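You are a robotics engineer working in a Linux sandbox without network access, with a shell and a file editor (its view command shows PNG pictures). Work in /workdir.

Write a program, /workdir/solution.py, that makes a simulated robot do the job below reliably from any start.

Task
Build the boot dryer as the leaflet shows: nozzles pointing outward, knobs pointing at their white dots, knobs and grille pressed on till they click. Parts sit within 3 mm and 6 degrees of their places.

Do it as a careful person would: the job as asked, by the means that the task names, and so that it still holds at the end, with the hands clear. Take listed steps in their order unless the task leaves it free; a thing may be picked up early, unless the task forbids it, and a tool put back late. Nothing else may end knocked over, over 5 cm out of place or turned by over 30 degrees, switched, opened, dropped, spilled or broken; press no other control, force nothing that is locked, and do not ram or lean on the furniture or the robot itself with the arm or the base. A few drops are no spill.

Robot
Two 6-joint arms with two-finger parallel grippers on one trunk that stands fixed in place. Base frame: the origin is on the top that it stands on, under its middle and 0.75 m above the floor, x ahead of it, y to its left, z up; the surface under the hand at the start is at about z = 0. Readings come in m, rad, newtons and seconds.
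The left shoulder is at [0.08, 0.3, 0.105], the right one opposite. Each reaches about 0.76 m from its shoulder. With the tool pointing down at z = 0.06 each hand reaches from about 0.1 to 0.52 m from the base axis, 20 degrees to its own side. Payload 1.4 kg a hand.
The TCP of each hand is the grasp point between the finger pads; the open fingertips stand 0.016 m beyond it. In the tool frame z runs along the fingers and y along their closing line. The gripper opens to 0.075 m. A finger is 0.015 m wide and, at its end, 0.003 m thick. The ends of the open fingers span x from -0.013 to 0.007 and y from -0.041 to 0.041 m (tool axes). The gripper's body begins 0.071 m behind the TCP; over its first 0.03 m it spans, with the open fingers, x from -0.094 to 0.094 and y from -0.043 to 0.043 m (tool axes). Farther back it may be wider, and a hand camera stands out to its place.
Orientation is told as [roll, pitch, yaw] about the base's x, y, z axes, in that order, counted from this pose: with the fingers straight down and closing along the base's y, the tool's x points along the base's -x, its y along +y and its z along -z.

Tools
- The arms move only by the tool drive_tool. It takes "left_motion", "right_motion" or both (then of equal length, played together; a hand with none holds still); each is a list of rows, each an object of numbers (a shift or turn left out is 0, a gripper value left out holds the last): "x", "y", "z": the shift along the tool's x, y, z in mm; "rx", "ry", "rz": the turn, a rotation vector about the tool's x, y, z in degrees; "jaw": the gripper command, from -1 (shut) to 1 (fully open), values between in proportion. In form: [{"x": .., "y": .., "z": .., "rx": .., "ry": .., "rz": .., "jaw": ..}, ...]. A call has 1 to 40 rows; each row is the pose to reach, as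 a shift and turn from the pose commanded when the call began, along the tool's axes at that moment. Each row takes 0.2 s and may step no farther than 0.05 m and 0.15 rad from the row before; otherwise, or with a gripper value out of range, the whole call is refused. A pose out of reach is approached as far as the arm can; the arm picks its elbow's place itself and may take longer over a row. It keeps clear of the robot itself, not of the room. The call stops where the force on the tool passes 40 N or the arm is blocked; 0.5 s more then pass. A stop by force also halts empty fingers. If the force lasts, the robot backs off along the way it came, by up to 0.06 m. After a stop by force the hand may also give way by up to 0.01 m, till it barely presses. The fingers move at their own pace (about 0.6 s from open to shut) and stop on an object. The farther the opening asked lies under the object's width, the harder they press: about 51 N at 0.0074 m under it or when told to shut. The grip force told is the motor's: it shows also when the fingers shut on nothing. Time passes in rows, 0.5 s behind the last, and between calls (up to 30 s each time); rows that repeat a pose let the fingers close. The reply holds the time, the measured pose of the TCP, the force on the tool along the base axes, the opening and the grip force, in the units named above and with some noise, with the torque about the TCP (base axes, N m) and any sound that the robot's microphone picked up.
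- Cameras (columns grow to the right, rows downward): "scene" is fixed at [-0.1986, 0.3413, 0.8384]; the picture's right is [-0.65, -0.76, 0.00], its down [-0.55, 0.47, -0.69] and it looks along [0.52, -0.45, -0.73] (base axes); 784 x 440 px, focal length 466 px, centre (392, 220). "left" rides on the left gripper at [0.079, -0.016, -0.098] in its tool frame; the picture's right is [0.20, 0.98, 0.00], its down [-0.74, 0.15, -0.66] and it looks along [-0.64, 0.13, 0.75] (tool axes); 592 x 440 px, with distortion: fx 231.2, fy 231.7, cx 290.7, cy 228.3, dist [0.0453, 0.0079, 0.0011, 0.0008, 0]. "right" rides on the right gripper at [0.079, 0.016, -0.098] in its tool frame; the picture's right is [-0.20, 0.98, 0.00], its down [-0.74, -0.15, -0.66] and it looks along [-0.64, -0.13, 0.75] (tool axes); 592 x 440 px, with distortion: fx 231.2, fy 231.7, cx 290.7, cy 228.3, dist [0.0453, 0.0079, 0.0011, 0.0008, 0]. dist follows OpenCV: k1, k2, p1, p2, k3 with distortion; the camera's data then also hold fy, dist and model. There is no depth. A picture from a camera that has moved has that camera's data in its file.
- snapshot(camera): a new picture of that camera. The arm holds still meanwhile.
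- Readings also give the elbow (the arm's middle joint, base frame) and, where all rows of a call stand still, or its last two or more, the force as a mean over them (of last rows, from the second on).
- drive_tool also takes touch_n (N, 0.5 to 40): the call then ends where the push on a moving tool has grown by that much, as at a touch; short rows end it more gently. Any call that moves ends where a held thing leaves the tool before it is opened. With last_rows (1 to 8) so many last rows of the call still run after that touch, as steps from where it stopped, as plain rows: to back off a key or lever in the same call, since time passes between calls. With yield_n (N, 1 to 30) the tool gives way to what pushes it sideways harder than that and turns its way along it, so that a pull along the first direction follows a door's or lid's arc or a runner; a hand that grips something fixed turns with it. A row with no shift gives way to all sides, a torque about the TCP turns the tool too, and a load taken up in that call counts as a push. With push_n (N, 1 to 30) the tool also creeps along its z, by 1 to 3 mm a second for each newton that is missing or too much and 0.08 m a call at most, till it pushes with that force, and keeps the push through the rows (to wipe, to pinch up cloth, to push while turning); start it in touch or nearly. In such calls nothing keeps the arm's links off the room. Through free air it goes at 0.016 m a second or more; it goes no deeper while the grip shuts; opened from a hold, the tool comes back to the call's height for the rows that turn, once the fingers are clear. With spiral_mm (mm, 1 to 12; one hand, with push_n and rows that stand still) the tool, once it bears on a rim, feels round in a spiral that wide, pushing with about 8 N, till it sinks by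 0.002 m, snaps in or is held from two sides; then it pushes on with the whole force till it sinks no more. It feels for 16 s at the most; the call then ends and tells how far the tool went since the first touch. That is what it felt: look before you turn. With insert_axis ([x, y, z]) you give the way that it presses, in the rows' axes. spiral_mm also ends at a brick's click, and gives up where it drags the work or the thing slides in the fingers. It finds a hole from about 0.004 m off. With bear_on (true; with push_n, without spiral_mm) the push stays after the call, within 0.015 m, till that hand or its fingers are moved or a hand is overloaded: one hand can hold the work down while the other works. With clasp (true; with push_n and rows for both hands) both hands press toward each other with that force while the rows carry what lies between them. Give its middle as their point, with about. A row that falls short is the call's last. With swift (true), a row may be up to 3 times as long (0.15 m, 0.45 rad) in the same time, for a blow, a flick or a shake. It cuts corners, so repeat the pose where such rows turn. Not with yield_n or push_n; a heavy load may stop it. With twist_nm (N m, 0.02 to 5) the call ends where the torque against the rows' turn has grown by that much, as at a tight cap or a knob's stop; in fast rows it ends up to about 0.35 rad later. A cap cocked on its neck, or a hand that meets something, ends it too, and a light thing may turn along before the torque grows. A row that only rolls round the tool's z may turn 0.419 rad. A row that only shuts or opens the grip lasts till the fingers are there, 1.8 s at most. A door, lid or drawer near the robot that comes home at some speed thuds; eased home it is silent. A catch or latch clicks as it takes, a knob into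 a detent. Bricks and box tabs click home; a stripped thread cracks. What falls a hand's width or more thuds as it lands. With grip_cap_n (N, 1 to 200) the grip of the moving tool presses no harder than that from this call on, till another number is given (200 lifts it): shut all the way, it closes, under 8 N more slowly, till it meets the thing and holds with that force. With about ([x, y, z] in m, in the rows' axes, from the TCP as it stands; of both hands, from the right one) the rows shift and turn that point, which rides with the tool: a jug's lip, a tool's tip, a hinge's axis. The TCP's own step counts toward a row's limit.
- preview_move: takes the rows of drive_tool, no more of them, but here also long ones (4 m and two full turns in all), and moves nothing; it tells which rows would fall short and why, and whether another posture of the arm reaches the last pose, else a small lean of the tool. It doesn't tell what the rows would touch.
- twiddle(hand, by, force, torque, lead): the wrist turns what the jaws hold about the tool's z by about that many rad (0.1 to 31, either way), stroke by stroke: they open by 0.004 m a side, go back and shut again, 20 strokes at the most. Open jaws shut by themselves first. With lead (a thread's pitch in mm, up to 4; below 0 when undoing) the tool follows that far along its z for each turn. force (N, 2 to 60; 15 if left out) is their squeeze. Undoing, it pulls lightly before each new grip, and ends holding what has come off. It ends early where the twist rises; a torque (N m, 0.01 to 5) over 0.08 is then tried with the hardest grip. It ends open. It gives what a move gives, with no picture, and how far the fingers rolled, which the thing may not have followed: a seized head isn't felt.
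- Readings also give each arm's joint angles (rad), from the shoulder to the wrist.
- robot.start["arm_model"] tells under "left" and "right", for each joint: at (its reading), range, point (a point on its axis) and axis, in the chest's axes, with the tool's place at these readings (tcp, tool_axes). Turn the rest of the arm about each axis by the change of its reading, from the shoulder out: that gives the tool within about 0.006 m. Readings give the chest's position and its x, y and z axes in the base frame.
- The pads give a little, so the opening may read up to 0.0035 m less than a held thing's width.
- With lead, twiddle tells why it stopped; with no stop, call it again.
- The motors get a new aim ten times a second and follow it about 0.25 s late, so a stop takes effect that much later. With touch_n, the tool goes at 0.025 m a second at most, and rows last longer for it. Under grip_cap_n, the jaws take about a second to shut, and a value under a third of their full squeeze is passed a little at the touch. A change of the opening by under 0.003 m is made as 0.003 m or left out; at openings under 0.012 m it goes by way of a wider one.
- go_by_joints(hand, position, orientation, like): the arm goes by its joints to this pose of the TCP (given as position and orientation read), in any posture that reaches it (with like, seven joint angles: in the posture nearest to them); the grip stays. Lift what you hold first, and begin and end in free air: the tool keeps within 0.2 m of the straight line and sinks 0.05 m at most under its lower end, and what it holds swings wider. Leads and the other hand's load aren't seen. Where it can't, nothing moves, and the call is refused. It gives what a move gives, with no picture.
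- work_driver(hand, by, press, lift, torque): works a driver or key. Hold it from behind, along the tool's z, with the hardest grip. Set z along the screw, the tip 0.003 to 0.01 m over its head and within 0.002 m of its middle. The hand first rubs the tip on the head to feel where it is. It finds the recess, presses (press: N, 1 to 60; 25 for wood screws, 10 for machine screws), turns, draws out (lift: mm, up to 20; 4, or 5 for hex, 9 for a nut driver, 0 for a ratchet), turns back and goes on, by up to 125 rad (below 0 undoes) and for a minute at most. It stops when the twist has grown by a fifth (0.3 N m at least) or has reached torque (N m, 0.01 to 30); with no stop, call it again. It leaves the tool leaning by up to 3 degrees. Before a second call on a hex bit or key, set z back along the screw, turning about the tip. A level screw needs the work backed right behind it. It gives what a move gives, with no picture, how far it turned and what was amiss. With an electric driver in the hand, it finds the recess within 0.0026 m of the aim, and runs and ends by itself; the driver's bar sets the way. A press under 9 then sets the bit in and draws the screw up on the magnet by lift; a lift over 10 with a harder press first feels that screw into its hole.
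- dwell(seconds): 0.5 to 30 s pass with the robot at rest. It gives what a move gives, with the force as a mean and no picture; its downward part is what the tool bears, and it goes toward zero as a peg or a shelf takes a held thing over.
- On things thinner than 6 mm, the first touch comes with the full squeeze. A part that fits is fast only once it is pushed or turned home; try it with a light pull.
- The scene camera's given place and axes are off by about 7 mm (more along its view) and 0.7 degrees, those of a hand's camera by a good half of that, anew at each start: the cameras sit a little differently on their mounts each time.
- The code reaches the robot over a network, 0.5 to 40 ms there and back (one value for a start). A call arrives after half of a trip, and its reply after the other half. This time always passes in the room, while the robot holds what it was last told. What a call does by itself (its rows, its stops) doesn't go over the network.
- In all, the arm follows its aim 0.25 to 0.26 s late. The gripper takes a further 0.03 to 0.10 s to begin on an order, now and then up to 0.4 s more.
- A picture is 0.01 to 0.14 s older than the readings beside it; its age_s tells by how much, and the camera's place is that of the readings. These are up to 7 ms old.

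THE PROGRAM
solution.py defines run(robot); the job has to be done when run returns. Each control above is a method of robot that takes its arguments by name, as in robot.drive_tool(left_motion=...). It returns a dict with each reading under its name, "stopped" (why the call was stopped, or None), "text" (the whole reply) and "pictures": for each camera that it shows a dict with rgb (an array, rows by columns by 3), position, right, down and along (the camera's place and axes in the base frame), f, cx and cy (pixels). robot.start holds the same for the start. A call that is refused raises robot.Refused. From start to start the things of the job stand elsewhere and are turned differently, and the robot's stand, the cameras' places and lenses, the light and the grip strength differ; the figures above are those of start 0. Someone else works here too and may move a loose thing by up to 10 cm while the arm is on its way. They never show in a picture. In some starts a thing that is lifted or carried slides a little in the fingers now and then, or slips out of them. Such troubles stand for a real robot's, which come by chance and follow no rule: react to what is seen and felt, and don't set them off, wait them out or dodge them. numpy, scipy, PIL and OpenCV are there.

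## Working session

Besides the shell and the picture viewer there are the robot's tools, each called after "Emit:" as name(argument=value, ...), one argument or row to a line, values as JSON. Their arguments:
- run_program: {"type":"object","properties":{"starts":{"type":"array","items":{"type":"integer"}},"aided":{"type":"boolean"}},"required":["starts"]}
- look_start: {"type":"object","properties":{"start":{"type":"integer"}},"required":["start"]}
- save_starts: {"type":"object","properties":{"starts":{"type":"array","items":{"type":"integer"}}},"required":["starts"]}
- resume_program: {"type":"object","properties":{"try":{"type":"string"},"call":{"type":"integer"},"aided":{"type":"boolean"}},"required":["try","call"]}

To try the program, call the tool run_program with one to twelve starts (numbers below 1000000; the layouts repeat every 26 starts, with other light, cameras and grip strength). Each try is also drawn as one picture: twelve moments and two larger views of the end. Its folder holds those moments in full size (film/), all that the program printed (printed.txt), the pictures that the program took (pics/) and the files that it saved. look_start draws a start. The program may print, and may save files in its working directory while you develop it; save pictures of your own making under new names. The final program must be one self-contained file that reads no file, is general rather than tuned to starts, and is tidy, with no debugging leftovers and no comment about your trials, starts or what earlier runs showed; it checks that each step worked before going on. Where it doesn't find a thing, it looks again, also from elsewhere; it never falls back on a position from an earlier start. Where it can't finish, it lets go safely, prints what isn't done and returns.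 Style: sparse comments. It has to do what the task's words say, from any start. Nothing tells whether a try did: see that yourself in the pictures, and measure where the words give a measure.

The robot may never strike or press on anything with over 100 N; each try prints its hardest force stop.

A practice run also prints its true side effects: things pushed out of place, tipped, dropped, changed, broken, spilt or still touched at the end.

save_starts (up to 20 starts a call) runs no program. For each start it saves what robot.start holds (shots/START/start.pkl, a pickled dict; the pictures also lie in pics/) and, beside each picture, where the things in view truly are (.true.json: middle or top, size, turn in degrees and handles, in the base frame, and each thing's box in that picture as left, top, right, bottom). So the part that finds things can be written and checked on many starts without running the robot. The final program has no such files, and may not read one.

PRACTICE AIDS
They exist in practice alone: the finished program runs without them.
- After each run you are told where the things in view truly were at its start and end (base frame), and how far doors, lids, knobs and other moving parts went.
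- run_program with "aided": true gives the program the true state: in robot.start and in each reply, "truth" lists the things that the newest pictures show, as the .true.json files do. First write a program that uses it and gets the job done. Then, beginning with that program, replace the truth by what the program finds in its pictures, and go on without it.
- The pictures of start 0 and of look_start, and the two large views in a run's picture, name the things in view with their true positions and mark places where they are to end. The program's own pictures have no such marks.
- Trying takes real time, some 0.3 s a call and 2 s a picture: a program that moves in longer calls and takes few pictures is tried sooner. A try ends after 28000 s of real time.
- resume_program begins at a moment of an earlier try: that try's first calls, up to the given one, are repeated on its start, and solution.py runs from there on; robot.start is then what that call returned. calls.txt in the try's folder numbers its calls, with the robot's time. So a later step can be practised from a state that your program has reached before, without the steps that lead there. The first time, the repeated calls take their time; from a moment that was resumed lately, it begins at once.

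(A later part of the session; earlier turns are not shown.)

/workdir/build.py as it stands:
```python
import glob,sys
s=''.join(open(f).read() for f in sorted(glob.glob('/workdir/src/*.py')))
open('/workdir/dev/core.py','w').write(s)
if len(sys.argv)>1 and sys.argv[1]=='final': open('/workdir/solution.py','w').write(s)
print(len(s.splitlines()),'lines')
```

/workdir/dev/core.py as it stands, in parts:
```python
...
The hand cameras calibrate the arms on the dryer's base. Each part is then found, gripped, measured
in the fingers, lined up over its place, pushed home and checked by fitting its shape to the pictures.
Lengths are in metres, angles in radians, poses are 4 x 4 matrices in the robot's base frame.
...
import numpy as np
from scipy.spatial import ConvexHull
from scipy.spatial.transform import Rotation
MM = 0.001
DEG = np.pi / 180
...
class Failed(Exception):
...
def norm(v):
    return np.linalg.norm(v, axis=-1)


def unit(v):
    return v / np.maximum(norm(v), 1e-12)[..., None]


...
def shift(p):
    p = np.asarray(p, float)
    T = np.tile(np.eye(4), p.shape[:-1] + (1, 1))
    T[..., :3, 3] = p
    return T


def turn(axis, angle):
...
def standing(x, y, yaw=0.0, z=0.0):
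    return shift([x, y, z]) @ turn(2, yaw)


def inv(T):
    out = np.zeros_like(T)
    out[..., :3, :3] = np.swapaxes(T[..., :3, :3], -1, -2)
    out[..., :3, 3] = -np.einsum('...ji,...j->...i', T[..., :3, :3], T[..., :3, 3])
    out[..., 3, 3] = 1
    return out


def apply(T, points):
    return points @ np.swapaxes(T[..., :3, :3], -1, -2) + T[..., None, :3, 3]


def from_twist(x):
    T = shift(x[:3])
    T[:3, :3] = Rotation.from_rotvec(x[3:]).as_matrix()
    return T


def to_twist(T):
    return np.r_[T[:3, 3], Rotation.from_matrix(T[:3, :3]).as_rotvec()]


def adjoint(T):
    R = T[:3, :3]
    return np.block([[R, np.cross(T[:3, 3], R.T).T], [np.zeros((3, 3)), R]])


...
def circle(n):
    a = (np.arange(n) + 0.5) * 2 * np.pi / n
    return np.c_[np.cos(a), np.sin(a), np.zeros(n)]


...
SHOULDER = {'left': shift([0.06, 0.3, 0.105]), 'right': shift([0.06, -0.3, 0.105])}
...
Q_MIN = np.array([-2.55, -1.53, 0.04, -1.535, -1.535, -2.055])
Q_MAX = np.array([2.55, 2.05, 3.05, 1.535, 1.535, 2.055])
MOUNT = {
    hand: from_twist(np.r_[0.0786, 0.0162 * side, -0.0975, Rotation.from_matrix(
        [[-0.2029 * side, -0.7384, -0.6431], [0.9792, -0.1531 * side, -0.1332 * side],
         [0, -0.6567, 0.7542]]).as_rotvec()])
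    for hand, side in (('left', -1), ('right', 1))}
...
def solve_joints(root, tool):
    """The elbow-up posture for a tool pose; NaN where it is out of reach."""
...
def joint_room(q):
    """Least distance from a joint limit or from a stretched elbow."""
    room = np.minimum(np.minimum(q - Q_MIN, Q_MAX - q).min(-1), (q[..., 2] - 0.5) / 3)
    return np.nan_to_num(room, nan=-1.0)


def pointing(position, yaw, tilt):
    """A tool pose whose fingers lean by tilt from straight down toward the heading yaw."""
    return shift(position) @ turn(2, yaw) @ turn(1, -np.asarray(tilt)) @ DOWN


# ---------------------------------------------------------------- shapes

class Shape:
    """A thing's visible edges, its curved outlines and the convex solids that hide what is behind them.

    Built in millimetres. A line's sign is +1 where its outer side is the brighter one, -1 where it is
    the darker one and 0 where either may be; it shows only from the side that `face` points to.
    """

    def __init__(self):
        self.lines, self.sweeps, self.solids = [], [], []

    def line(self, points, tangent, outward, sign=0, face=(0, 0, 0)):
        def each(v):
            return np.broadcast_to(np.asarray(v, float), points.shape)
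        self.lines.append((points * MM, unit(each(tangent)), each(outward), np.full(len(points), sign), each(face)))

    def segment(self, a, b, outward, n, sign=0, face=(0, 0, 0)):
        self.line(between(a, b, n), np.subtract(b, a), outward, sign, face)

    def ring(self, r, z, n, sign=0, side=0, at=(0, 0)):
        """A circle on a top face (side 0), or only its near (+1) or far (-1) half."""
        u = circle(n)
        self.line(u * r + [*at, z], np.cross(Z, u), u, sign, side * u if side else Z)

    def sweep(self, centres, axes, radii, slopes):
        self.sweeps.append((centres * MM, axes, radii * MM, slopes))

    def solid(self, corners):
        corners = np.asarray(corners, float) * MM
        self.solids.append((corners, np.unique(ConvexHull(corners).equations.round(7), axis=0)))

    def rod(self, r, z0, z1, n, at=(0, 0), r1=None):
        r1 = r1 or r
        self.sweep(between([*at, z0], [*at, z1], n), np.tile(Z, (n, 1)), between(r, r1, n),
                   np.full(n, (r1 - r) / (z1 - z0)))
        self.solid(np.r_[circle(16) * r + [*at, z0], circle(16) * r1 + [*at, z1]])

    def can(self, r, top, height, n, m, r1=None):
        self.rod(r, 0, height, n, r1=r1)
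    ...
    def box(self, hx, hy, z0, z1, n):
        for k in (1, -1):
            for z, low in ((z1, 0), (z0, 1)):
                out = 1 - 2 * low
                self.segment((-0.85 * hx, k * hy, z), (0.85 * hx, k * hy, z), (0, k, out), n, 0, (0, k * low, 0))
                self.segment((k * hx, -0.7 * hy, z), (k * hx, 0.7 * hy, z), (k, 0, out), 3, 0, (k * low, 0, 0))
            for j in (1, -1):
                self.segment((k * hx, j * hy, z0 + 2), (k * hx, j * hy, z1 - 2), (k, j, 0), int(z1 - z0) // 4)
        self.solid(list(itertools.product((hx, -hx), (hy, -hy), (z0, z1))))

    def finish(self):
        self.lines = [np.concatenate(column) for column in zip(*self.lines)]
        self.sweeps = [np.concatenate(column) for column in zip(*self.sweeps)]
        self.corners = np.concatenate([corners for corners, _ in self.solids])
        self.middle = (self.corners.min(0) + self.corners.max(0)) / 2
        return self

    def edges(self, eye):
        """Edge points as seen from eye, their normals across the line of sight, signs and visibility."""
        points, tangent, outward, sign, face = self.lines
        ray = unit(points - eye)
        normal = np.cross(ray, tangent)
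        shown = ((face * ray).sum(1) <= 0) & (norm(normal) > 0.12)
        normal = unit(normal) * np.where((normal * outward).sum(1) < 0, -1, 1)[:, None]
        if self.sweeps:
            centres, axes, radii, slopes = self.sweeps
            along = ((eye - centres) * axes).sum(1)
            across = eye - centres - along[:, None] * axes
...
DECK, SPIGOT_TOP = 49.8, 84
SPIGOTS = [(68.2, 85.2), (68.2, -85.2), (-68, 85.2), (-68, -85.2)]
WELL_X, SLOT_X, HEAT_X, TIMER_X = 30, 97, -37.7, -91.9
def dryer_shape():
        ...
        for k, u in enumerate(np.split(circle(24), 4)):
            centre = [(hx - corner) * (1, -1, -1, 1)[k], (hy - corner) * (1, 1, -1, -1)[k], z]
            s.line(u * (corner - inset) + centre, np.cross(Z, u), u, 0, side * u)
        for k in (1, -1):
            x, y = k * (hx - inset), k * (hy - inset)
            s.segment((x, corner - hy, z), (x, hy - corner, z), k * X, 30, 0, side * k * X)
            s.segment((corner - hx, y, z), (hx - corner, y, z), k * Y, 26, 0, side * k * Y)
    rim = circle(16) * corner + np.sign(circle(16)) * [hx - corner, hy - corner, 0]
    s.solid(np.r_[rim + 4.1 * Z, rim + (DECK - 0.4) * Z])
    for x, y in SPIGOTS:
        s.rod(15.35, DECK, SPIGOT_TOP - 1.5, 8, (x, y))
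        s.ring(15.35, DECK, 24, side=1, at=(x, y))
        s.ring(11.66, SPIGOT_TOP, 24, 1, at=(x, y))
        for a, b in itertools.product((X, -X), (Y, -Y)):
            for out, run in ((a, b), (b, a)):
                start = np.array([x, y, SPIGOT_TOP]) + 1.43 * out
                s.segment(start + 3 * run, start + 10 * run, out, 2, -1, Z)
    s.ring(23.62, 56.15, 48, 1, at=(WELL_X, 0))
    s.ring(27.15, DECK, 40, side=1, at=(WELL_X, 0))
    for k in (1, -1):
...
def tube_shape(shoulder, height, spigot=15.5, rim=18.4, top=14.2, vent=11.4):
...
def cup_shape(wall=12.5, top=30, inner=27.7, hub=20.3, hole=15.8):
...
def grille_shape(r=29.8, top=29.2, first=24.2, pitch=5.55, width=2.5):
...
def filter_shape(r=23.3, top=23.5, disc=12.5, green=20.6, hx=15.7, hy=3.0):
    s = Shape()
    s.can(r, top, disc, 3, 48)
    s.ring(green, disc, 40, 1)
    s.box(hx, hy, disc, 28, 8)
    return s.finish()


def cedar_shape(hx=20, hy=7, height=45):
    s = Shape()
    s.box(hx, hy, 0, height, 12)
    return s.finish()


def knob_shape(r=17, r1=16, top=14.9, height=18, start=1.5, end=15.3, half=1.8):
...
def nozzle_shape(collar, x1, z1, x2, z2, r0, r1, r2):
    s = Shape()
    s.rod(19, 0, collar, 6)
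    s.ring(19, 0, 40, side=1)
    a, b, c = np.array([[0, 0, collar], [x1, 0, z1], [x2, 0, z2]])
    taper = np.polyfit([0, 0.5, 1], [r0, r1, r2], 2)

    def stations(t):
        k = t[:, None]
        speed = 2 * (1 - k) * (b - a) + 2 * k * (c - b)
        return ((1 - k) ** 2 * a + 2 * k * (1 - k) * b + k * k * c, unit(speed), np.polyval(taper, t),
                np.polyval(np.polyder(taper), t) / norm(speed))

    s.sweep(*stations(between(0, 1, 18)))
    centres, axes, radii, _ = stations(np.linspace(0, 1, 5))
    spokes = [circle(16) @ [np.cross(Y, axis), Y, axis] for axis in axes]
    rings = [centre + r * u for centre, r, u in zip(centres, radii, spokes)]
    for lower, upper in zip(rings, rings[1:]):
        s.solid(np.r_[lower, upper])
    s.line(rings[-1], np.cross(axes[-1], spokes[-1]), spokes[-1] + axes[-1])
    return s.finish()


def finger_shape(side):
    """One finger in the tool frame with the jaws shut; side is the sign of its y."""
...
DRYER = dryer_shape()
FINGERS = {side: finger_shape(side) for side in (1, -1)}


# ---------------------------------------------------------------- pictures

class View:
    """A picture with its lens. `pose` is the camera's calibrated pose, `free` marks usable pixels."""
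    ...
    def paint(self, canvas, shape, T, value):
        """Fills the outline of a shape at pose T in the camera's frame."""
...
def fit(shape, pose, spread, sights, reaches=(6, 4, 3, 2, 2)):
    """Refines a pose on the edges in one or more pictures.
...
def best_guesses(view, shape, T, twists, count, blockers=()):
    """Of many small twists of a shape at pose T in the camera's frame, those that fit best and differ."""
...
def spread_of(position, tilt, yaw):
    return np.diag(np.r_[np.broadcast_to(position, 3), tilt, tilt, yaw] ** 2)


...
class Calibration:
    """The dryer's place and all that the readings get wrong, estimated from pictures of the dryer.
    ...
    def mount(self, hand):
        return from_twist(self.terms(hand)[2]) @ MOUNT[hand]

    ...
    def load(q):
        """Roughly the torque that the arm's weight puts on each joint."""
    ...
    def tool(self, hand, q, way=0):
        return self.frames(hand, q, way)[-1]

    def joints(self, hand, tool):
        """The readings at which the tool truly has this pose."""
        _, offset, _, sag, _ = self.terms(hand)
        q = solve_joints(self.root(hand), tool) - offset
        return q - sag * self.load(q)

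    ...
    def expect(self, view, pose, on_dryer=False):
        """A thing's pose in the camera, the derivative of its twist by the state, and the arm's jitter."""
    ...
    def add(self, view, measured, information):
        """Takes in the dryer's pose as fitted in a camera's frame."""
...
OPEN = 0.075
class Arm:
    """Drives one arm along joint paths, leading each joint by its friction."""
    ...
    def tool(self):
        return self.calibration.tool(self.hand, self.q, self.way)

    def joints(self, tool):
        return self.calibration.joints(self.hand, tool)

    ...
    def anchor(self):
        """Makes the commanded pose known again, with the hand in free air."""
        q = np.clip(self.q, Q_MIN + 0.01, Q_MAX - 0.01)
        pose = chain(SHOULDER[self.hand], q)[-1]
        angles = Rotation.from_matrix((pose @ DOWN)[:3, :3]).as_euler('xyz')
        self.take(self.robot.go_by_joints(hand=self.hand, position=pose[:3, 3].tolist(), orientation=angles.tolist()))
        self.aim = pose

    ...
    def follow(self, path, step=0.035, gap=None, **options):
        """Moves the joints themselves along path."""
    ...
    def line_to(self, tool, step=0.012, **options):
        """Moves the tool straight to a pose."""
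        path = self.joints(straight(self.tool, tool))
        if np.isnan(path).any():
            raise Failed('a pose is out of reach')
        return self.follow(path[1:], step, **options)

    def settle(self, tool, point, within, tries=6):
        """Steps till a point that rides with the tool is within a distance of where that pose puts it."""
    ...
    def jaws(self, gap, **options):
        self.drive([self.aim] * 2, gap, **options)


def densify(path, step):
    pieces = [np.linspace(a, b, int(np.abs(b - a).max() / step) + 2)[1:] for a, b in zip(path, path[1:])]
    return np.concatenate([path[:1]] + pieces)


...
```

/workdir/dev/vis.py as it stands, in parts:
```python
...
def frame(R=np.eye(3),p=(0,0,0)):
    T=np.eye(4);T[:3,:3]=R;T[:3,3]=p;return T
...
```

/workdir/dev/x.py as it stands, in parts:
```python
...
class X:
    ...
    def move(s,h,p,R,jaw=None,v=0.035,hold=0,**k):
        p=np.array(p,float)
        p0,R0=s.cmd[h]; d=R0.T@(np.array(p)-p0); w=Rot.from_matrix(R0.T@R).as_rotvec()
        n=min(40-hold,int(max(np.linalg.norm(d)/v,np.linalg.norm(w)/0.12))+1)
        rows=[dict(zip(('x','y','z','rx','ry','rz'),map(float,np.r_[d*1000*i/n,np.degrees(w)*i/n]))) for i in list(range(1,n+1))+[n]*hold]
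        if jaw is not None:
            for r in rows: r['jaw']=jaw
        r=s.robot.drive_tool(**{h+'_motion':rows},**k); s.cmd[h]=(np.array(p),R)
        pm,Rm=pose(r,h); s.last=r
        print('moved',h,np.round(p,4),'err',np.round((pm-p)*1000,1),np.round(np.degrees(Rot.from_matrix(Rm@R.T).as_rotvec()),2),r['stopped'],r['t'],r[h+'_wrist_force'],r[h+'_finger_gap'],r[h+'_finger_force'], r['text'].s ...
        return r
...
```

View /workdir/v/m.png

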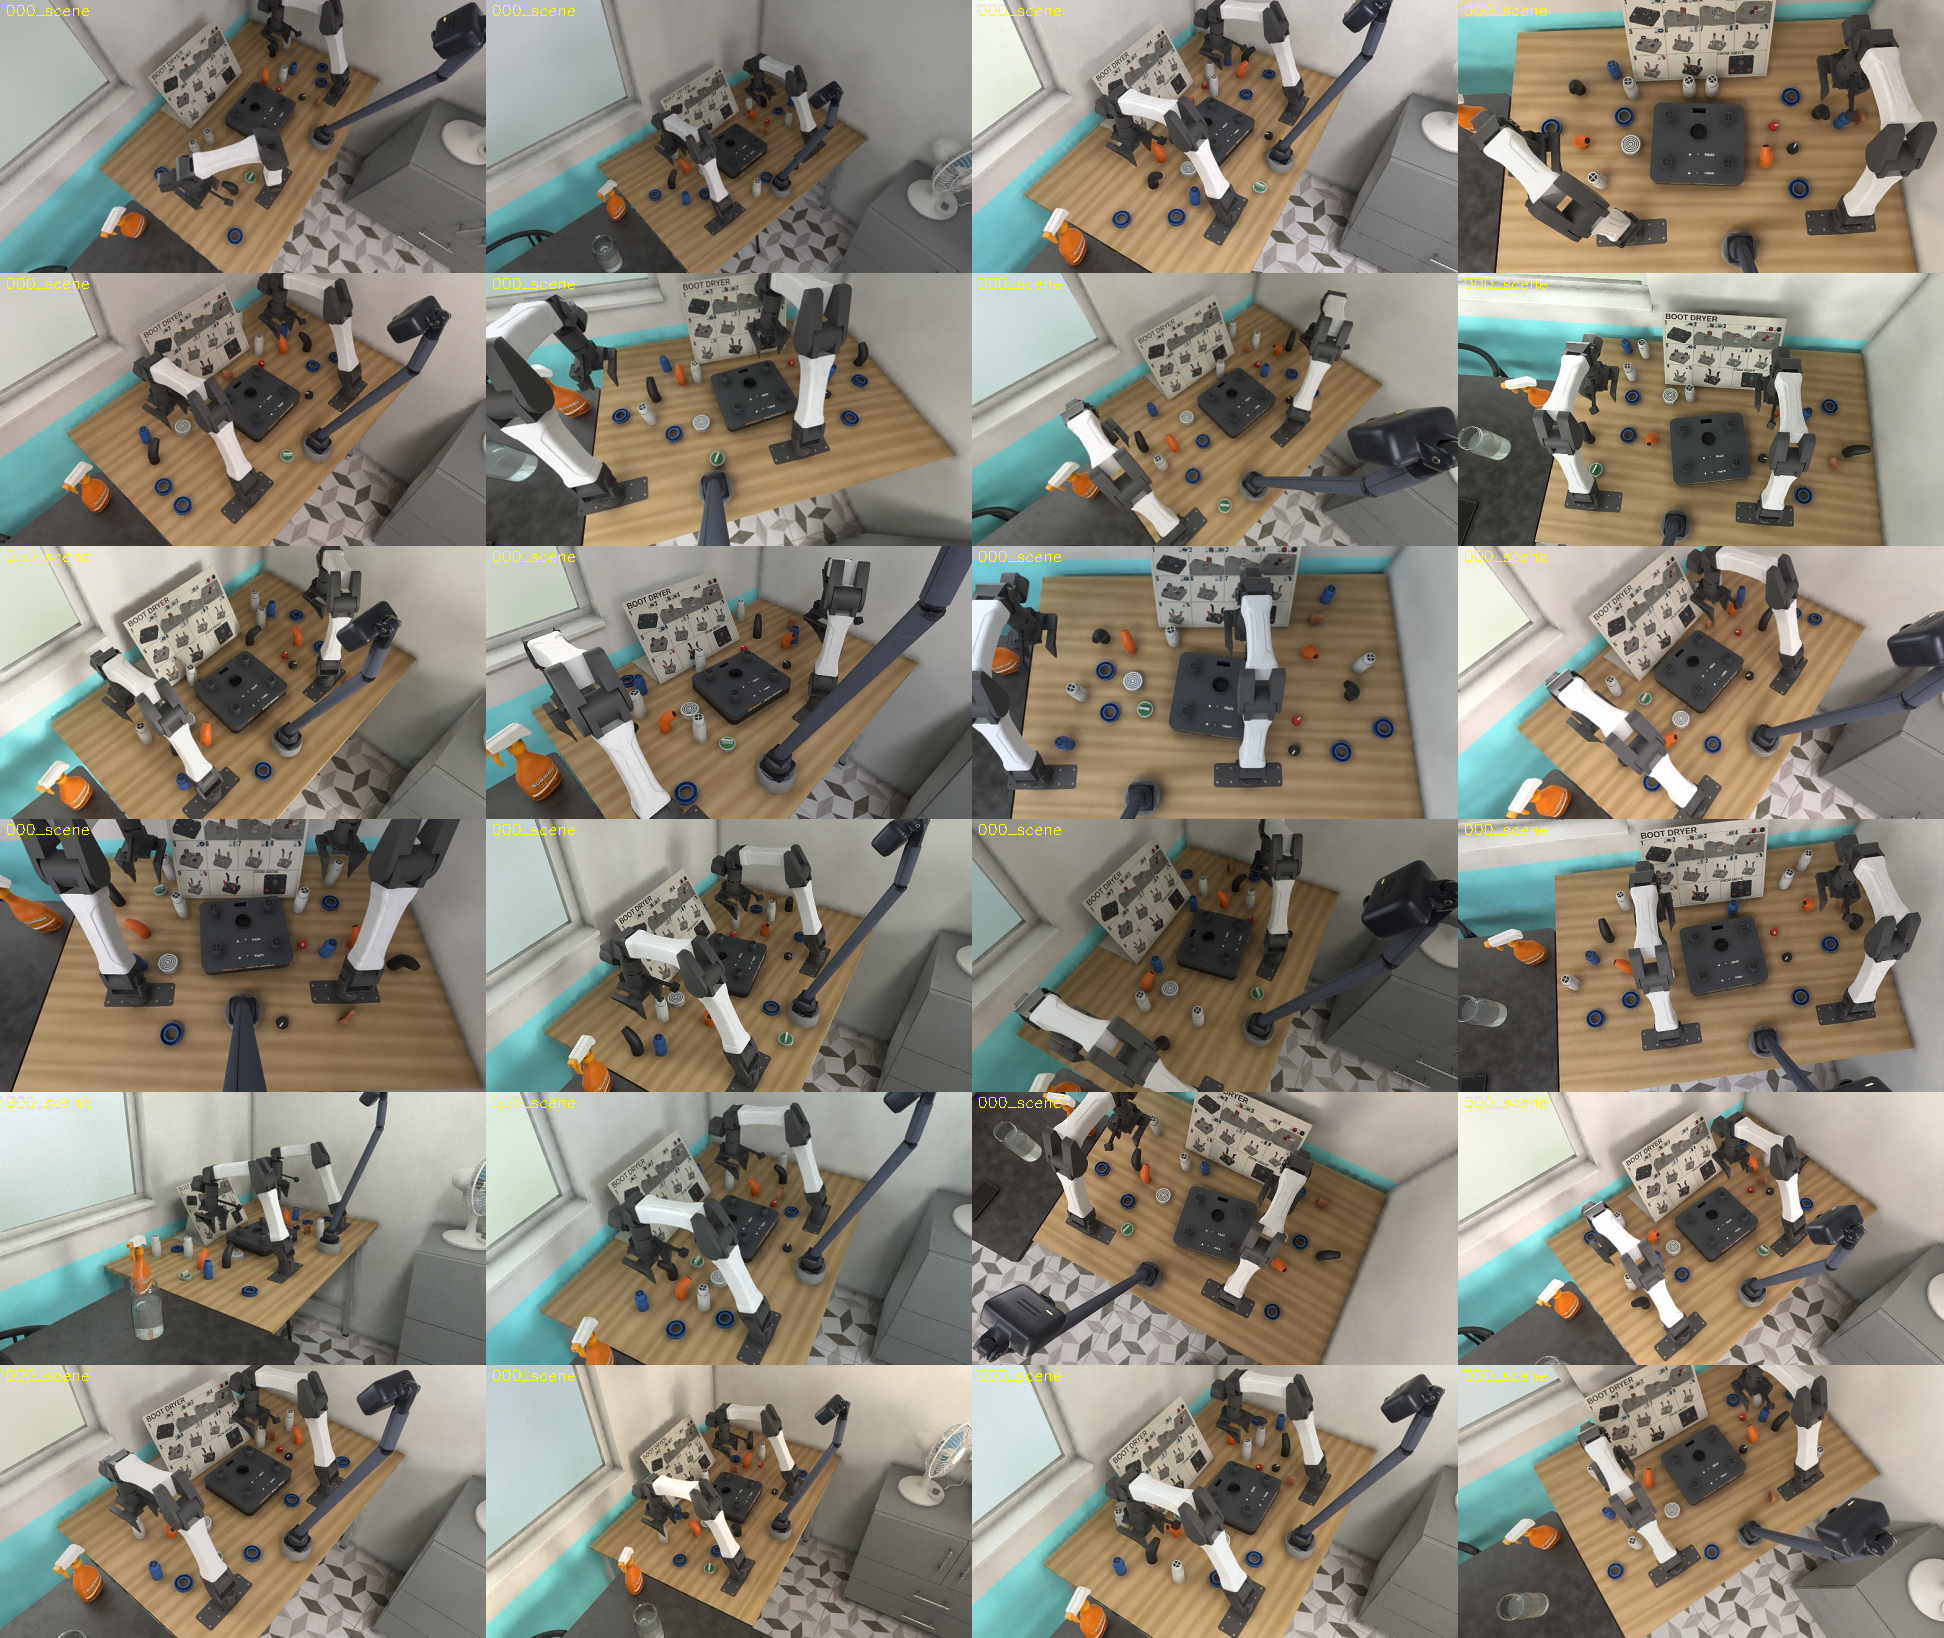

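```bash
cd /workdir && python3 - <<'EOF'
import re
p='src/10_shapes.py'; s=open(p).read()
s=s.replace('''    """A thing's visible edges, its curved outlines and the convex solids that hide what is behind them.
''','''    """A thing's edges, its curved outlines, the convex solids that hide things and the blocks that bound it.
''')
s=s.replace("self.lines, self.sweeps, self.solids = [], [], []","self.lines, self.sweeps, self.solids, self.blocks = [], [], [], []")
s=s.replace('''        self.solid(np.r_[circle(16) * r + [*at, z0], circle(16) * r1 + [*at, z1]])
''','''        self.solid(np.r_[circle(16) * r + [*at, z0], circle(16) * r1 + [*at, z1]])
        self.blocks.append(post(np.array([*at, z0]) * MM, np.array([*at, z1]) * MM, r * MM))
''')
s=s.replace('''        self.solid(list(itertools.product((hx, -hx), (hy, -hy), (z0, z1))))
''','''        self.solid(list(itertools.product((hx, -hx), (hy, -hy), (z0, z1))))
        self.blocks.append(slab(np.array([-hx, -hy, z0]) * MM, np.array([hx, hy, z1]) * MM))
''')
s=s.replace('''        self.middle = (self.corners.min(0) + self.corners.max(0)) / 2
        return self
''','''        self.middle = (self.corners.min(0) + self.corners.max(0)) / 2
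        return self

    def blocks_at(self, pose):
        return [(pose @ T, half, corner) for T, half, corner in self.blocks]

    def probes(self):
        """Points all over the shape."""
        ring = np.r_[circle(8), [0 * Z]]
        return np.concatenate([apply(T, ((ring if corner else np.sign(ring)) + k * Z) * half)
                               for T, half, corner in self.blocks
                               for k in np.linspace(-1, 1, 2 + int(half[2] / 0.015))])
''')
s=s.replace('''    s.solid(np.r_[rim + 4.1 * Z, rim + (DECK - 0.4) * Z])
''','''    s.solid(np.r_[rim + 4.1 * Z, rim + (DECK - 0.4) * Z])
    s.blocks.append(slab(np.array([-hx, -hy, 0]) * MM, np.array([hx, hy, DECK]) * MM, corner * MM))
    s.blocks.append(post(WELL_X * MM * X, np.array([WELL_X, 0, 56]) * MM, 27 * MM))
''')
s=s.replace('''    for lower, upper in zip(rings, rings[1:]):
        s.solid(np.r_[lower, upper])
''','''    for k in range(4):
        s.solid(np.r_[rings[k], rings[k + 1]])
        s.blocks.append(post(centres[k] * MM, centres[k + 1] * MM, radii[k:k + 2].mean() * MM))
''')
s=s.replace('''# ---------------------------------------------------------------- shapes
''','''# ---------------------------------------------------------------- shapes

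def slab(low, high, corner=0.0):
    """A block: its pose, its half sizes and the radius of its four upright corners."""
    return shift(np.add(low, high) / 2), np.subtract(high, low) / 2, corner


def post(a, b, radius):
    T = shift(np.add(a, b) / 2)
    T[:3, :3] = Rotation.align_vectors([np.subtract(b, a)], [Z])[0].as_matrix()
    return T, np.array([radius, radius, norm(np.subtract(b, a)) / 2]), radius


def distance(blocks, points, reach=0.08):
    """Signed distance from each point to the nearest block, at most reach."""
    flat = points.reshape(-1, 3).T.astype(np.float32)
    out = np.full(flat.shape[1], reach)
    for T, half, corner in blocks if flat.size else ():
        size = np.abs(T[:3, :3]) @ half + reach
        near = np.flatnonzero((np.abs(flat - T[:3, 3:].astype(np.float32)) < size[:, None]).all(0))
        if len(near):
            x, y, z = np.abs(T[:3, :3].T @ (flat[:, near] - T[:3, 3:])) - (half - [corner, corner, 0])[:, None]
            side = np.hypot(x.clip(0), y.clip(0)) + np.maximum(x, y).clip(None, 0) - corner
            gap = np.hypot(side.clip(0), z.clip(0)) + np.maximum(side, z).clip(None, 0)
            out[near] = np.minimum(out[near], gap)
    return out.reshape(points.shape[:-1])

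''')
s=s.replace('''FINGERS = {side: finger_shape(side) for side in (1, -1)}
''','''FINGERS = {side: finger_shape(side) for side in (1, -1)}
PALM = Shape()
PALM.solid(list(itertools.product((13, -94), (55, -55), (-69, -110))))
''')
open(p,'w').write(s)
EOF
cat > src/50_space.py <<'EOF'


# ---------------------------------------------------------------- free space

def finger_balls(gap):
    """Balls (x, y, z, radius) that fill the fingers, in the tool frame."""
    balls = []
    for z in (14, 7, -2, -14, -29, -46, -62):
        r = min(1.7 + 0.145 * (16 - z), 11)
        near, far = 7.3 - 0.05 * z - r, max(1.02 * z - 18, -68) + r
        for x in np.linspace(near, far, 2 + int((near - far) / (2 * r + 6))):
            balls += [(x, side * (gap / MM / 2 + r), z, r) for side in (1, -1)]
    return np.array(balls) * MM


def hand_balls(hand, gap):
    y = MOUNT[hand][1, 3] / MM
    palm = [(x, k, -90, 20) for x in (-8, -42, -76) for k in (-30, 0, 30)]
    camera = [(82, y, -101, 21), (56, y, -112, 12), (32, y, -118, 14)]
    return np.r_[finger_balls(gap), np.array(palm + camera + [(-44, 0, -130, 38)]) * MM]


ARM_BALLS = {1: [(0, 0, 130, 45), (0, 0, 200, 45)],
             2: [(0, 0, 0, 52), (-55, 0, 20, 48), (-60, 0, 80, 42), (-60, 0, 135, 40), (-60, 0, 190, 40)],
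             3: [(0, 0, 0, 48)], 4: [(0, 0, 0, 45)]}
POLE = np.array([-0.03, 0, 0])
TABLE = slab([-2, -2, -1], [2, 2, 0])
STAND = [post(POLE, POLE + 0.07 * Z, 0.052), post(POLE, POLE + [-0.02, 0, 0.9], 0.04)]
for foot in SHOULDER.values():
    foot = foot[:3, 3] * [1, 1, 0]
    STAND += [slab(foot - [0.04, 0.1, 0], foot + [0.04, 0.1, 0.02]), post(foot, foot + 0.15 * Z, 0.052)]


class Space:
    """The room that one arm has among a set of blocks, with its jaws at a gap and perhaps holding points."""

    def __init__(self, calibration, hand, blocks, gap, held=np.zeros((0, 3))):
        self.calibration, self.hand, self.blocks = calibration, hand, blocks
        self.tool_balls = np.r_[hand_balls(hand, gap), np.c_[held, np.zeros(len(held))]]

    def balls(self, q):
        frames = self.calibration.frames(self.hand, q)
        groups = [(frames[k], np.array(balls) * MM) for k, balls in ARM_BALLS.items()] + [(frames[-1], self.tool_balls)]
        return (np.concatenate([apply(T, balls[:, :3]) for T, balls in groups], -2),
                np.concatenate([balls[:, 3] for _, balls in groups]))

    def clearance(self, q):
        centres, radii = self.balls(q)
        room = (distance(self.blocks, centres) - radii).min(-1)
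        first = sum(map(len, ARM_BALLS.values()))
        bulky = first + np.flatnonzero(np.isin(radii[first:], (0.020, 0.021)))
        own = norm(centres[..., bulky, None, :] - centres[..., None, :first - 2, :]) - radii[:first - 2] - 0.02
        return np.minimum(room, own.min((-1, -2)))

    def route(self, start, goal, margin=0.018):
        """Postures from start to goal with free straight joint moves between them."""
        ends = np.array([start, goal])
        places, rooms = self.calibration.tool(self.hand, ends)[:, :3, 3], self.clearance(ends)

        def free(q):
            away = norm(self.calibration.tool(self.hand, q)[:, None, :3, 3] - places)
            return self.clearance(q) > np.minimum(margin, (rooms - 0.002 + 0.1 * away).min(1))

        if free(densify(ends, 0.03)).all():
            return ends[1:]
        rng = np.random.default_rng(0)
        vias = start + (goal - start) * rng.uniform(-0.4, 1.4, (500, 1)).clip(0, 1)
        vias += rng.normal([0, -0.25, 0, -0.2, 0, 0], [0.2, 0.35, 0.35, 0.4, 0.3, 0.4], (500, 6)) * rng.random((500, 1))
        vias = vias[joint_room(vias) > 0.04]
        nodes = np.r_[ends, vias[free(vias)][:120]]
        cost = norm((nodes[:, None] - nodes) * [1, 1, 0.8, 0.5, 0.4, 0.25]) + 0.05
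        checked = set()
        for _ in range(600):
            before = dijkstra(cost, indices=1, return_predecessors=True)[1]
            if before[0] < 0:
                break
            path = [0]
            while path[-1] != 1:
                path.append(before[path[-1]])
            for a, b in zip(path, path[1:]):
                if (a, b) not in checked and not free(densify(nodes[[a, b]], 0.03)).all():
                    cost[a, b] = cost[b, a] = np.inf
                    break
                checked.add((a, b))
            else:
                return nodes[path[1:]]
        raise Failed('no free path')
EOF
sed -i 's/^from scipy.spatial import ConvexHull/from scipy.sparse.csgraph import dijkstra\nfrom scipy.spatial import ConvexHull/' src/00_head.py
python3 build.py && cd dev && python3 -c "
from core import *
import time
print(len(hand_balls('left',0.075)))
cal=Calibration(); cal.x[:3]=[0.334,0,0]
blocks=[TABLE]+STAND+DRYER.blocks_at(cal.dryer)
t=tube_shape(76,95)
for i in range(19): blocks+=t.blocks_at(standing(np.random.uniform(.1,.5),np.random.uniform(-.5,.5)))
sp=Space(cal,'left',blocks,0.075,t.probes())
q=np.random.uniform(Q_MIN,Q_MAX,(2000,6))*[.3,.3,.5,1,.5,1]
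t0=time.time(); c=sp.clearance(q); print(time.time()-t0)
t0=time.time(); c=sp.clearance(q[:30]); print(time.time()-t0)
print(Space(cal,'left',[TABLE]+STAND,0.075).clearance(np.array([[0.007, 0.438, 1.335, 1.379, 0, 0.014],[0,-0.6,1.7,1.2,0,0]])))
print(cal.tool('left',np.array([0,-0.6,1.7,1.2,0,0])))
"

```

```text
905 lines
53
0.3481144905090332
0.0064089298248291016
[0.028      0.01730943]
[[-0.66627602  0.          0.74570521  0.27194124]
 [ 0.          1.          0.          0.3       ]
 [-0.74570521  0.         -0.66627602  0.29457494]
 [ 0.          0.          0.          1.        ]]
```

```bash
cd /workdir && cat > src/60_parts.py <<'EOF'


# ---------------------------------------------------------------- the parts and the leaflet's steps

AZIMUTHS = np.arange(36) * 10 * DEG
TILTS = np.array([0, 12, 24, 36, 48]) * DEG


@dataclass(eq=False)
class Kind:
    """turns: how many yaws look alike. pads: heights at which the fingers may pinch it, width apart."""
    name: str
    shape: Shape
    colour: str
    turns: int
    width: float
    pads: tuple
    push: float
    flat_sides: bool = False

    @property
    def opening(self):
        return min(OPEN, self.width + 0.026)

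    def grips(self):
        """Tool poses in the part's frame, by azimuth, tilt and height."""
        azimuth, tilt, height = np.meshgrid(AZIMUTHS, TILTS, self.pads, indexing='ij')
        return pointing(height[..., None] * Z, azimuth, tilt) @ shift(np.where(height < 0.02, -0.012, -0.008)[..., None] * Z)


CEDAR = Kind('cedar block', cedar_shape(), 'brown', 2, 0.014, (0.036,), 6, True)
FILTER = Kind('filter', filter_shape(), 'green', 2, 0.006, (0.0199,), 6, True)
GRILLE = Kind('grille', grille_shape(), 'white', 36, 0.0596, (0.013,), 25)
HEAT_KNOB = Kind('heat knob', knob_shape(14, 13.3, 12.4, 18, 1.5, 12.5), 'red', 1, 0.027, (0.010,), 25)
TIMER_KNOB = Kind('timer knob', knob_shape(), 'black', 1, 0.033, (0.010,), 25)
CUP = Kind('drip cup', cup_shape(), 'blue', 36, 0.060, (0.008,), 5)
TUBE = Kind('air tube', tube_shape(76, 95), 'white', 36, 0.038, (0.050,), 15)
EXTENSION = Kind('extension', tube_shape(53, 72), 'blue', 36, 0.038, (0.032,), 15)
BOOT = Kind('boot nozzle', nozzle_shape(23.5, -0.25, 59.6, 39.2, 87.5, 19, 16.8, 10.5), 'black', 1, 0.038, (0.021,), 15)
SHOE = Kind('shoe nozzle', nozzle_shape(29.9, 7.65, 56.5, 33.4, 68.6, 19, 17.5, 12.15), 'orange', 1, 0.038, (0.021,), 15)


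@dataclass(eq=False)
class Part:
    kind: Kind
    pose: np.ndarray
    place: 'Place' = None


@dataclass(eq=False)
class Place:
    """Where a part belongs in the dryer's frame, and the height of its foot as it starts to go on."""
    kind: Kind
    x: float
    y: float
    seat: float
    entry: float
    yaw: float = 0.0
    below: 'Place' = None
    part: Part = None

    def pose(self, z=None):
        return standing(self.x * MM, self.y * MM, self.yaw, (self.seat if z is None else z) * MM)


def leaflet_steps():
    left = np.pi / 2
    cups = [Place(CUP, x, y, DECK, SPIGOT_TOP) for x, y in SPIGOTS]
    tubes = [Place(TUBE, cup.x, cup.y, DECK + 14, SPIGOT_TOP, below=cup) for cup in cups]

    def on(kind, below, shoulder):
        seat = below.seat + shoulder
        return Place(kind, below.x, below.y, seat, seat + 19, np.sign(below.y) * left, below)

    extensions = [on(EXTENSION, tube, 76) for tube in tubes[:2]]
    well = Place(FILTER, WELL_X, 0, 30, 56, left)
    return [[Place(CEDAR, SLOT_X, 0, 25, DECK, left), well],
            [Place(GRILLE, WELL_X, 0, DECK, 58, below=well)],
            [Place(HEAT_KNOB, HEAT_X, 0, DECK, 57, left), Place(TIMER_KNOB, TIMER_X, 0, DECK, 57, left)],
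            cups, tubes, extensions,
            [on(BOOT, extension, 53) for extension in extensions],
            [on(SHOE, tube, 76) for tube in tubes[2:]]]
EOF
cat > dev/exp1.py <<'EOF'
import sys; sys.path.insert(0,'/workdir/dev')
from core import *
import pickle,time
np.set_printoptions(precision=1,suppress=True,linewidth=160)
LOG=[]
def mm(T): return (to_twist(T)/np.repeat([MM,DEG],3)).round(1)
class B:
    def __init__(s,robot):
        s.robot=robot; s.cal=Calibration(); s.arms={h:Arm(robot,h,s.cal) for h in SHOULDER}; s.parts=[]; s.room=[]; s.rng=np.random.default_rng(0)
    def blocks(s,hand,without=()):
        other=s.arms['left' if hand=='right' else 'right']
        c,r=Space(s.cal,other.hand,[],other.gap).balls(other.q)
        out=[TABLE]+STAND+s.room+DRYER.blocks_at(s.cal.dryer)+[slab(p-k,p+k,k) for p,k in zip(c,r) if k>0.01]
        for p in s.parts:
            if p not in without: out+=p.kind.shape.blocks_at(p.pose)
        return out
    def space(s,arm,gap=None,held=None,without=()):
        pts=np.zeros((0,3)) if held is None else apply(held[1],held[0].kind.shape.probes())
        return Space(s.cal,arm.hand,s.blocks(arm.hand,list(without)+([held[0]] if held else [])),arm.gap if gap is None else gap,pts)
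    def go(s,arm,q,held=None,gap=None):
        for v in s.space(arm,gap,held).route(arm.q,q):
            st=arm.follow([v],gap=gap)
            if st: print('STOP',st); arm.anchor()
    def look(s,arm,tag='',extra=None):
        r=s.robot.snapshot(camera=arm.hand); v=View(arm.hand,r['pictures'][arm.hand])
        v.q=solve_joints(SHOULDER[arm.hand],v.read@inv(MOUNT[arm.hand])); v.way=arm.way.copy(); v.gap=arm.gap
        c=np.zeros_like(v.free); T=inv(s.cal.mount(v.camera)); v.paint(c,PALM,T,1)
        for k in (1,-1): v.paint(c,FINGERS[k],T@shift([0,k*v.gap/2,0]),1)
        g=3 if len(s.cal.samples)>5 else 8
        v.free=1-cv2.dilate(c,np.ones((2*g+1,)*2,np.uint8)); v.pose=s.cal.camera(v)[0]
        LOG.append(dict(tag=tag,hand=arm.hand,pic=r['pictures'][arm.hand],q=v.q,way=v.way,gap=v.gap,pose=v.pose,mount=s.cal.mount(arm.hand),extra=extra,dryer=s.cal.dryer))
        return v
    def blockers(s,v,held=None,without=None):
        out=[(p.kind.shape,inv(v.pose)@p.pose) for p in s.parts if p is not without and not(held and p is held[0])]
        if held: out.append((held[0].kind.shape,inv(s.cal.mount(v.camera))@held[1]))
        return out
    def sight(s,v,held=None):
        cal=s.cal; T,J,jit=cal.expect(v,cal.dryer,True); S=J@cal.cov@J.T+jit
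        bl=s.blockers(v,held) if len(cal.samples)>3 else ()
        tw=s.rng.multivariate_normal(np.zeros(6),S*1.5,6000); tw[0]=0
        wide=S[0,0]>0.003**2
        gs=best_guesses(v,DRYER,T,tw,6,bl) if wide else tw[:1]
        f=max([fit(DRYER,T@from_twist(g),S*4,[(v,np.eye(4),bl)],(10,8,6,4,3,2,2) if wide else (5,3,2,2)) for g in gs],key=lambda f:f.hits)
        print('  dryer',v.camera,mm(inv(T)@f.pose),round(f.share,2),f.count)
        if f.share>0.38 and f.count>100: cal.add(v,f.pose,f.information)
        v.pose=cal.camera(v)[0]
        return f
    def calibrate(s,arm):
        cal=s.cal; rng=s.rng; n=1500
        p=cal.dryer[:3,3]+rng.uniform([-0.2,-0.25,0.135],[0.06,0.25,0.26],(n,3))
        yaw=np.arctan2(*(cal.dryer[:3,3]+[0.08,0,0]-p)[:,1::-1].T)+rng.uniform(-0.6,0.6,n)
        tools=pointing(p,yaw,rng.uniform(0,40*DEG,n)); q=arm.joints(tools)
        cam=inv(tools@MOUNT[arm.hand])@cal.dryer@shift(0.05*Z); c=cam[:,:3,3]
        ok=(joint_room(q)>0.06)&(np.abs(c[:,0]/c[:,2])<0.5)&(c[:,1]/c[:,2]<0)&(c[:,1]/c[:,2]>-0.55)
        q=q[ok]; q=q[s.space(arm).clearance(q)>0.03][:150]; print('cands',len(q))
        for k in range(9):
            gain=[]
            for c in q:
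                v=type('V',(),dict(camera=arm.hand,q=c,way=0))
                T,J,jit=cal.expect(v,cal.dryer,True); gain.append(np.linalg.slogdet(J@cal.cov@J.T+jit)[1] if k else -norm(T[:2,3]-[0,-0.05]))
            i=np.argmax(gain); s.go(arm,q[i]); print('  miss',(arm.q-q[i])*1000); q=np.delete(q,i,0)
            s.sight(s.look(arm,'cal'))
    def park(s,arm):
        s.go(arm,np.array([0.3*(1 if arm.hand=='left' else -1)*0,-0.7,1.75,1.15,0,0]))
    def rate(s,arm,tools,space,rises,along):
        """least room over approach"""
        shape=tools.shape[:-2]; tools=tools.reshape(-1,4,4); score=np.full(len(tools),1.0)
        for rise in rises:
            i=np.flatnonzero(score>0); d=unit(Z-along*tools[i,:3,2]); d=d/d[:,2:]
            q=arm.joints(shift(d*np.broadcast_to(rise,len(tools))[i,None])@tools[i]); score[i]=np.minimum(score[i],(joint_room(q)-0.03)/8)
            k=score[i]>0
            if k.any(): score[i[k]]=np.minimum(score[i[k]],space.clearance(q[k]))
        return score.reshape(shape)
    def plan(s,part,place):
        kind=part.kind; G=kind.grips(); best=(-1,)
        own=np.minimum((distance(kind.shape.blocks,apply(G,(b:=hand_balls('left',kind.width))[:,:3]))-b[:,3]).min(-1)+0.0015,1)>0
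        if kind.flat_sides: own&=(np.abs(np.sin(AZIMUTHS))<0.01)[:,None,None]
        for arm in s.arms.values():
            sp=s.space(arm,kind.opening,without=[part]); sp.blocks=sp.blocks[1:]
            T=part.pose@G; up=np.maximum(0.13-T[...,2,3],0.06).ravel()
            pick=np.minimum(s.rate(arm,T,sp,[0,0.025,0.05,up],1),s.rate(arm,T,sp,[0.02,0.04],0))
            pick=np.minimum(pick,s.rate(arm,T,Space(s.cal,arm.hand,[shift(-0.012*Z)@TABLE[0],TABLE[1],0] and [(shift(-0.012*Z)@TABLE[0],TABLE[1],0)],kind.opening),[0],0))
            dryer=DRYER.blocks_at(s.cal.dryer)
            sp=s.space(arm,min(kind.opening,kind.width+0.016),without=[part]+([place.below.part] if place.below and place.below.part else []))
            sp.blocks=[(shift(-0.008*Z)@b[0],b[1],b[2]) if b[1][0]>0.1 and b[2]>0 else b for b in sp.blocks]
            T=s.cal.dryer@place.pose()@G; h=(place.entry-place.seat)*MM
            put=np.minimum(s.rate(arm,T,sp,[0,h,h+0.025],0),s.rate(arm,T,sp,[0.03,0.06],1))
            pref=-0.002*np.abs(TILTS-12*DEG)[None,:,None]/(12*DEG)
            for k in range(0,36,36//kind.turns):
                a,b=pick*own-(~own),np.roll(put,-k,0); sc=np.minimum(a,b)
                sc=np.where(sc>0.001,np.minimum(sc,0.02)+0.2*(np.minimum(a,0.03)+np.minimum(b,0.03))+pref+0.01,-1)
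                i=np.unravel_index(sc.argmax(),sc.shape)
                if sc[i]>best[0]: best=(sc[i],arm,G[i],AZIMUTHS[k],i,a[i],b[i])
        return best
    def held_fit(s,v,part,H,tag,sd=(2.5,1.2,2.5,1,4,1)):
        A=adjoint(inv(H)); S=A@np.diag((np.array(sd)*np.repeat([MM,DEG],3))**2)@A.T
        S+=spread_of(0.0,0,3*DEG)
        f=fit(part.kind.shape,H,S,[(v,inv(s.cal.mount(v.camera)),())],(8,6,4,3,2,2))
        print('  held',tag,'tool-frame change',mm(f.pose@inv(H)),round(f.share,2),f.count)
        LOG[-1].update(kind=part.kind.name,T=inv(s.cal.mount(v.camera))@f.pose,held=True)
        return f.pose
    def refit(s,v,part,spread,held=None,reaches=(8,6,4,3,2,2),yaws=(0,)):
        bl=s.blockers(v,held,part)+[(DRYER,inv(v.pose)@s.cal.dryer)]
        f=max([fit(part.kind.shape,part.pose@turn(2,a),spread,[(v,inv(v.pose),bl)],reaches) for a in yaws],key=lambda f:f.hits)
        print('  refit',part.kind.name,mm(inv(part.pose)@f.pose),round(f.share,2),f.count); 
        if not held: LOG[-1].update(kind=part.kind.name,T=inv(v.pose)@f.pose,held=False)
        return f.pose
    def pick(s,arm,part,G):
        kind=part.kind; T=part.pose@G; d=unit(Z-T[:3,2]); up=max(0.13-T[2,3],0.06)
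        s.go(arm,arm.joints(shift(d/d[2]*up)@T),gap=kind.opening)
        for k in range(2):
            v=s.look(arm,'pre'); part.pose=s.refit(v,part,spread_of([0.005,0.005,0.0015],0.003,0.15),yaws=(0,) if kind.turns==36 or k else np.arange(-3,4)*0.15)
            T=part.pose@G; arm.line_to(shift(d/d[2]*(0.035,0)[k])@T)
        print('  settle',arm.settle(T,0.01*Z,0.001)*1000)
        H=inv(arm.tool)@part.pose
        arm.jaws(0); print('  closed',arm.gap,arm.reply[arm.hand+'_finger_force'],arm.force, 'moved',mm(inv(T)@arm.tool))
        H[1,3]-=apply(H,np.array([[0,0,kind.pads[0]]]))[0,1]
        arm.line_to(shift(0.04*Z)@arm.tool)
        print('  lifted',arm.gap,arm.force)
        return s.held_fit(s.look(arm,'lift'),part,H,'lift')
    def say(s,arm,tag,H):
        P=inv(s.cal.dryer)@arm.tool@H
        print('  ',tag,'part in dryer',mm(P),'F',arm.force,'gap',arm.gap,'t',arm.reply['t'],'|',arm.reply['stopped'],'|',arm.reply['text'].split('t: ')[0].strip(),'| read-aim',mm(inv(arm.aim)@arm.read))
    def hover(s,arm,part,place,H,yaw):
        def tool(z): return s.cal.dryer@place.pose(z)@turn(2,yaw)@inv(H)
        s.go(arm,arm.joints(tool(place.entry+25)),(part,H))
        arm.line_to(tool(place.entry+8)); arm.settle(tool(place.entry+8),H[:3,3],0.0015)
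        v=s.look(arm,'hover'); H=s.held_fit(v,part,H,'hover'); s.sight(v,(part,H))
        print('  settle',arm.settle(tool(place.entry+3),H[:3,3],0.0007)*1000)
        s.say(arm,'hover',H)
        return H,tool
    def release(s,arm,part,place,H):
        part.pose=arm.tool@H; part.place=place; place.part=part
        arm.jaws(min(part.kind.opening,part.kind.width+0.016)); s.say(arm,'opened',H)
        T=arm.tool; d=unit(Z-T[:3,2]); arm.line_to(shift(d/d[2]*0.06)@T)
        s.say(arm,'away',H)
        v=s.look(arm,'after'); s.sight(v); part.pose=s.refit(v,part,spread_of([0.002,0.002,0.004],0.02,0.05))
        print('  RESULT',part.kind.name,mm(inv(s.cal.dryer@place.pose())@part.pose))
def setup(robot):
    b=B(robot); D=standing(0.334,-0.008)
    b.cal.x[:3]=[0.337,-0.005,0.01]; b.cal.cov[:3,:3]=np.diag([0.008,0.008,0.02])**2; b.cal.prior=(b.cal.x.copy(),b.cal.cov.copy())
    L=standing(0.51,0.06)@turn(1,28*DEG)
    b.room=[slab([-1,-1,0],[1,-0.62,1]),slab([0.7,-1,0],[1,1,1]),slab([-1,0.62,0],[1,1,0.3]),(L@shift([0.005,0,0.15]),np.array([0.01,0.21,0.15]),0)]
    for k,x,y,a in [(FILTER,.262,.3,-107),(GRILLE,.244,.196,0),(TIMER_KNOB,.305,-.189,-90),(HEAT_KNOB,.42,-.235,90),(CEDAR,.075,-.157,-24),(CUP,.163,.492,0),(CUP,.026,.157,0),(CUP,.52,-.288,0),(CUP,.404,-.522,0),
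        (TUBE,.205,.376,0),(TUBE,.53,.368,0),(TUBE,.115,-.4,0),(TUBE,.458,-.37,0),(EXTENSION,.362,.404,0),(EXTENSION,.38,-.344,0),(SHOE,.401,.206,-50),(SHOE,.333,-.247,6),(BOOT,.444,.342,144),(BOOT,.314,-.377,-93)]:
        b.parts.append(Part(k,standing(x,y,a*DEG)@shift([{SHOE:-0.0105,BOOT:-0.014}.get(k,0),0,0])))
    return b
def start(b):
    for arm in b.arms.values():
        arm.line_to(shift(0.03*Z)@arm.tool); arm.anchor(); b.park(arm)
    for arm in b.arms.values():
        b.calibrate(arm); b.park(arm)
    print('dryer',b.cal.x[:3]*1000)
EOF
python3 build.py; cd dev; cat > t2.py <<'EOF'
from exp1 import *
st=pickle.load(open('/workdir/shots/1/start.pkl','rb'))
class R: start=st
b=setup(R)
for a in b.arms.values(): a.q=np.array([0,-0.7,1.75,1.15,0,0]); print(b.space(a).clearance(a.q[None]))
for step in leaflet_steps():
    for place in step:
        t0=time.time()
        opts=[(b.plan(p,place),p) for p in b.parts if p.kind is place.kind and not p.place]
        pl,p=max(opts,key=lambda o:o[0][0])
        print(place.kind.name,place.x,place.y,[round(o[0][0]*1000) for o in opts],pl[1].hand if pl[0]>0 else None,pl[3:],round(time.time()-t0,1))
        p.place=place; place.part=p; p.pose=b.cal.dryer@place.pose()
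EOF
python3 t2.py 2>&1 | sed 's/np.float64//g;s/np.int64//g'
```

```text
987 lines
[0.]
[0.]
cedar block 97 0 [-1000] None () 0.3
filter 30 0 [-1000] None () 0.3
grille 30 0 [28] left ((0.0), ((29), (1), (0)), (0.02009523162454368), (0.011292530750008144)) 0.3
heat knob -37.7 0 [29] right ((0.0), ((25), (1), (0)), (0.017095232064127934), (0.01309523128628731)) 0.3
timer knob -91.9 0 [20] right ((0.0), ((3), (0), (0)), (0.008206098980081887), (0.010812096844429051)) 0.3
drip cup 68.2 85.2 [26, 26, 20, 20] left ((0.0), ((0), (1), (0)), (0.015095231736302386), (0.011095230958461764)) 1.0
drip cup 68.2 -85.2 [20, 23, 26] right ((0.0), ((0), (1), (0)), (0.015095231736302386), (0.011095230958461764)) 0.7
drip cup -68 85.2 [26, 23] left ((0.0), ((29), (1), (0)), (0.015095231736302386), (0.011095230958461764)) 0.6
drip cup -68 -85.2 [23] right ((0.0), ((0), (2), (0)), (0.014307852981835614), (0.010307853600978854)) 0.3
air tube 68.2 85.2 [37, 38, -1000, 33] left ((4.71238898038469), ((3), (2), (0)), (0.022484776644031083), (0.025593083255698656)) 0.8
air tube 68.2 -85.2 [25, -1000, 39] right ((1.3962634015954636), ((35), (2), (0)), (0.027999999999999997), (0.025593086685609008)) 0.6
air tube -68 85.2 [38, -1000] left ((4.363323129985824), ((6), (1), (0)), (0.025783650875091546), (0.019039907348420596)) 0.5
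air tube -68 -85.2 [27] right ((2.443460952792061), ((26), (1), (0)), (0.011122007357767475), (0.019257726618289176)) 0.2
extension 68.2 85.2 [37, 18] left ((3.6651914291880923), ((1), (3), (0)), (0.027999999999999997), (0.027999999999999997)) 0.4
extension 68.2 -85.2 [31] right ((1.2217304763960306), ((3), (3), (0)), (0.016122754614893136), (0.027999999999999997)) 0.2
boot nozzle 68.2 85.2 [25, -1000] left ((0.0), ((19), (4), (0)), (0.023569319078922284), (0.013519300129781451)) 0.3
boot nozzle 68.2 -85.2 [-1000] None () 0.2
shoe nozzle -68 85.2 [-1000, 36] right ((0.0), ((35), (3), (0)), (0.020463429689407342), (0.027718011728564692)) 0.5
shoe nozzle -68 -85.2 [36] left ((0.0), ((1), (3), (0)), (0.023446208479106438), (0.025617638730895818)) 0.2
```

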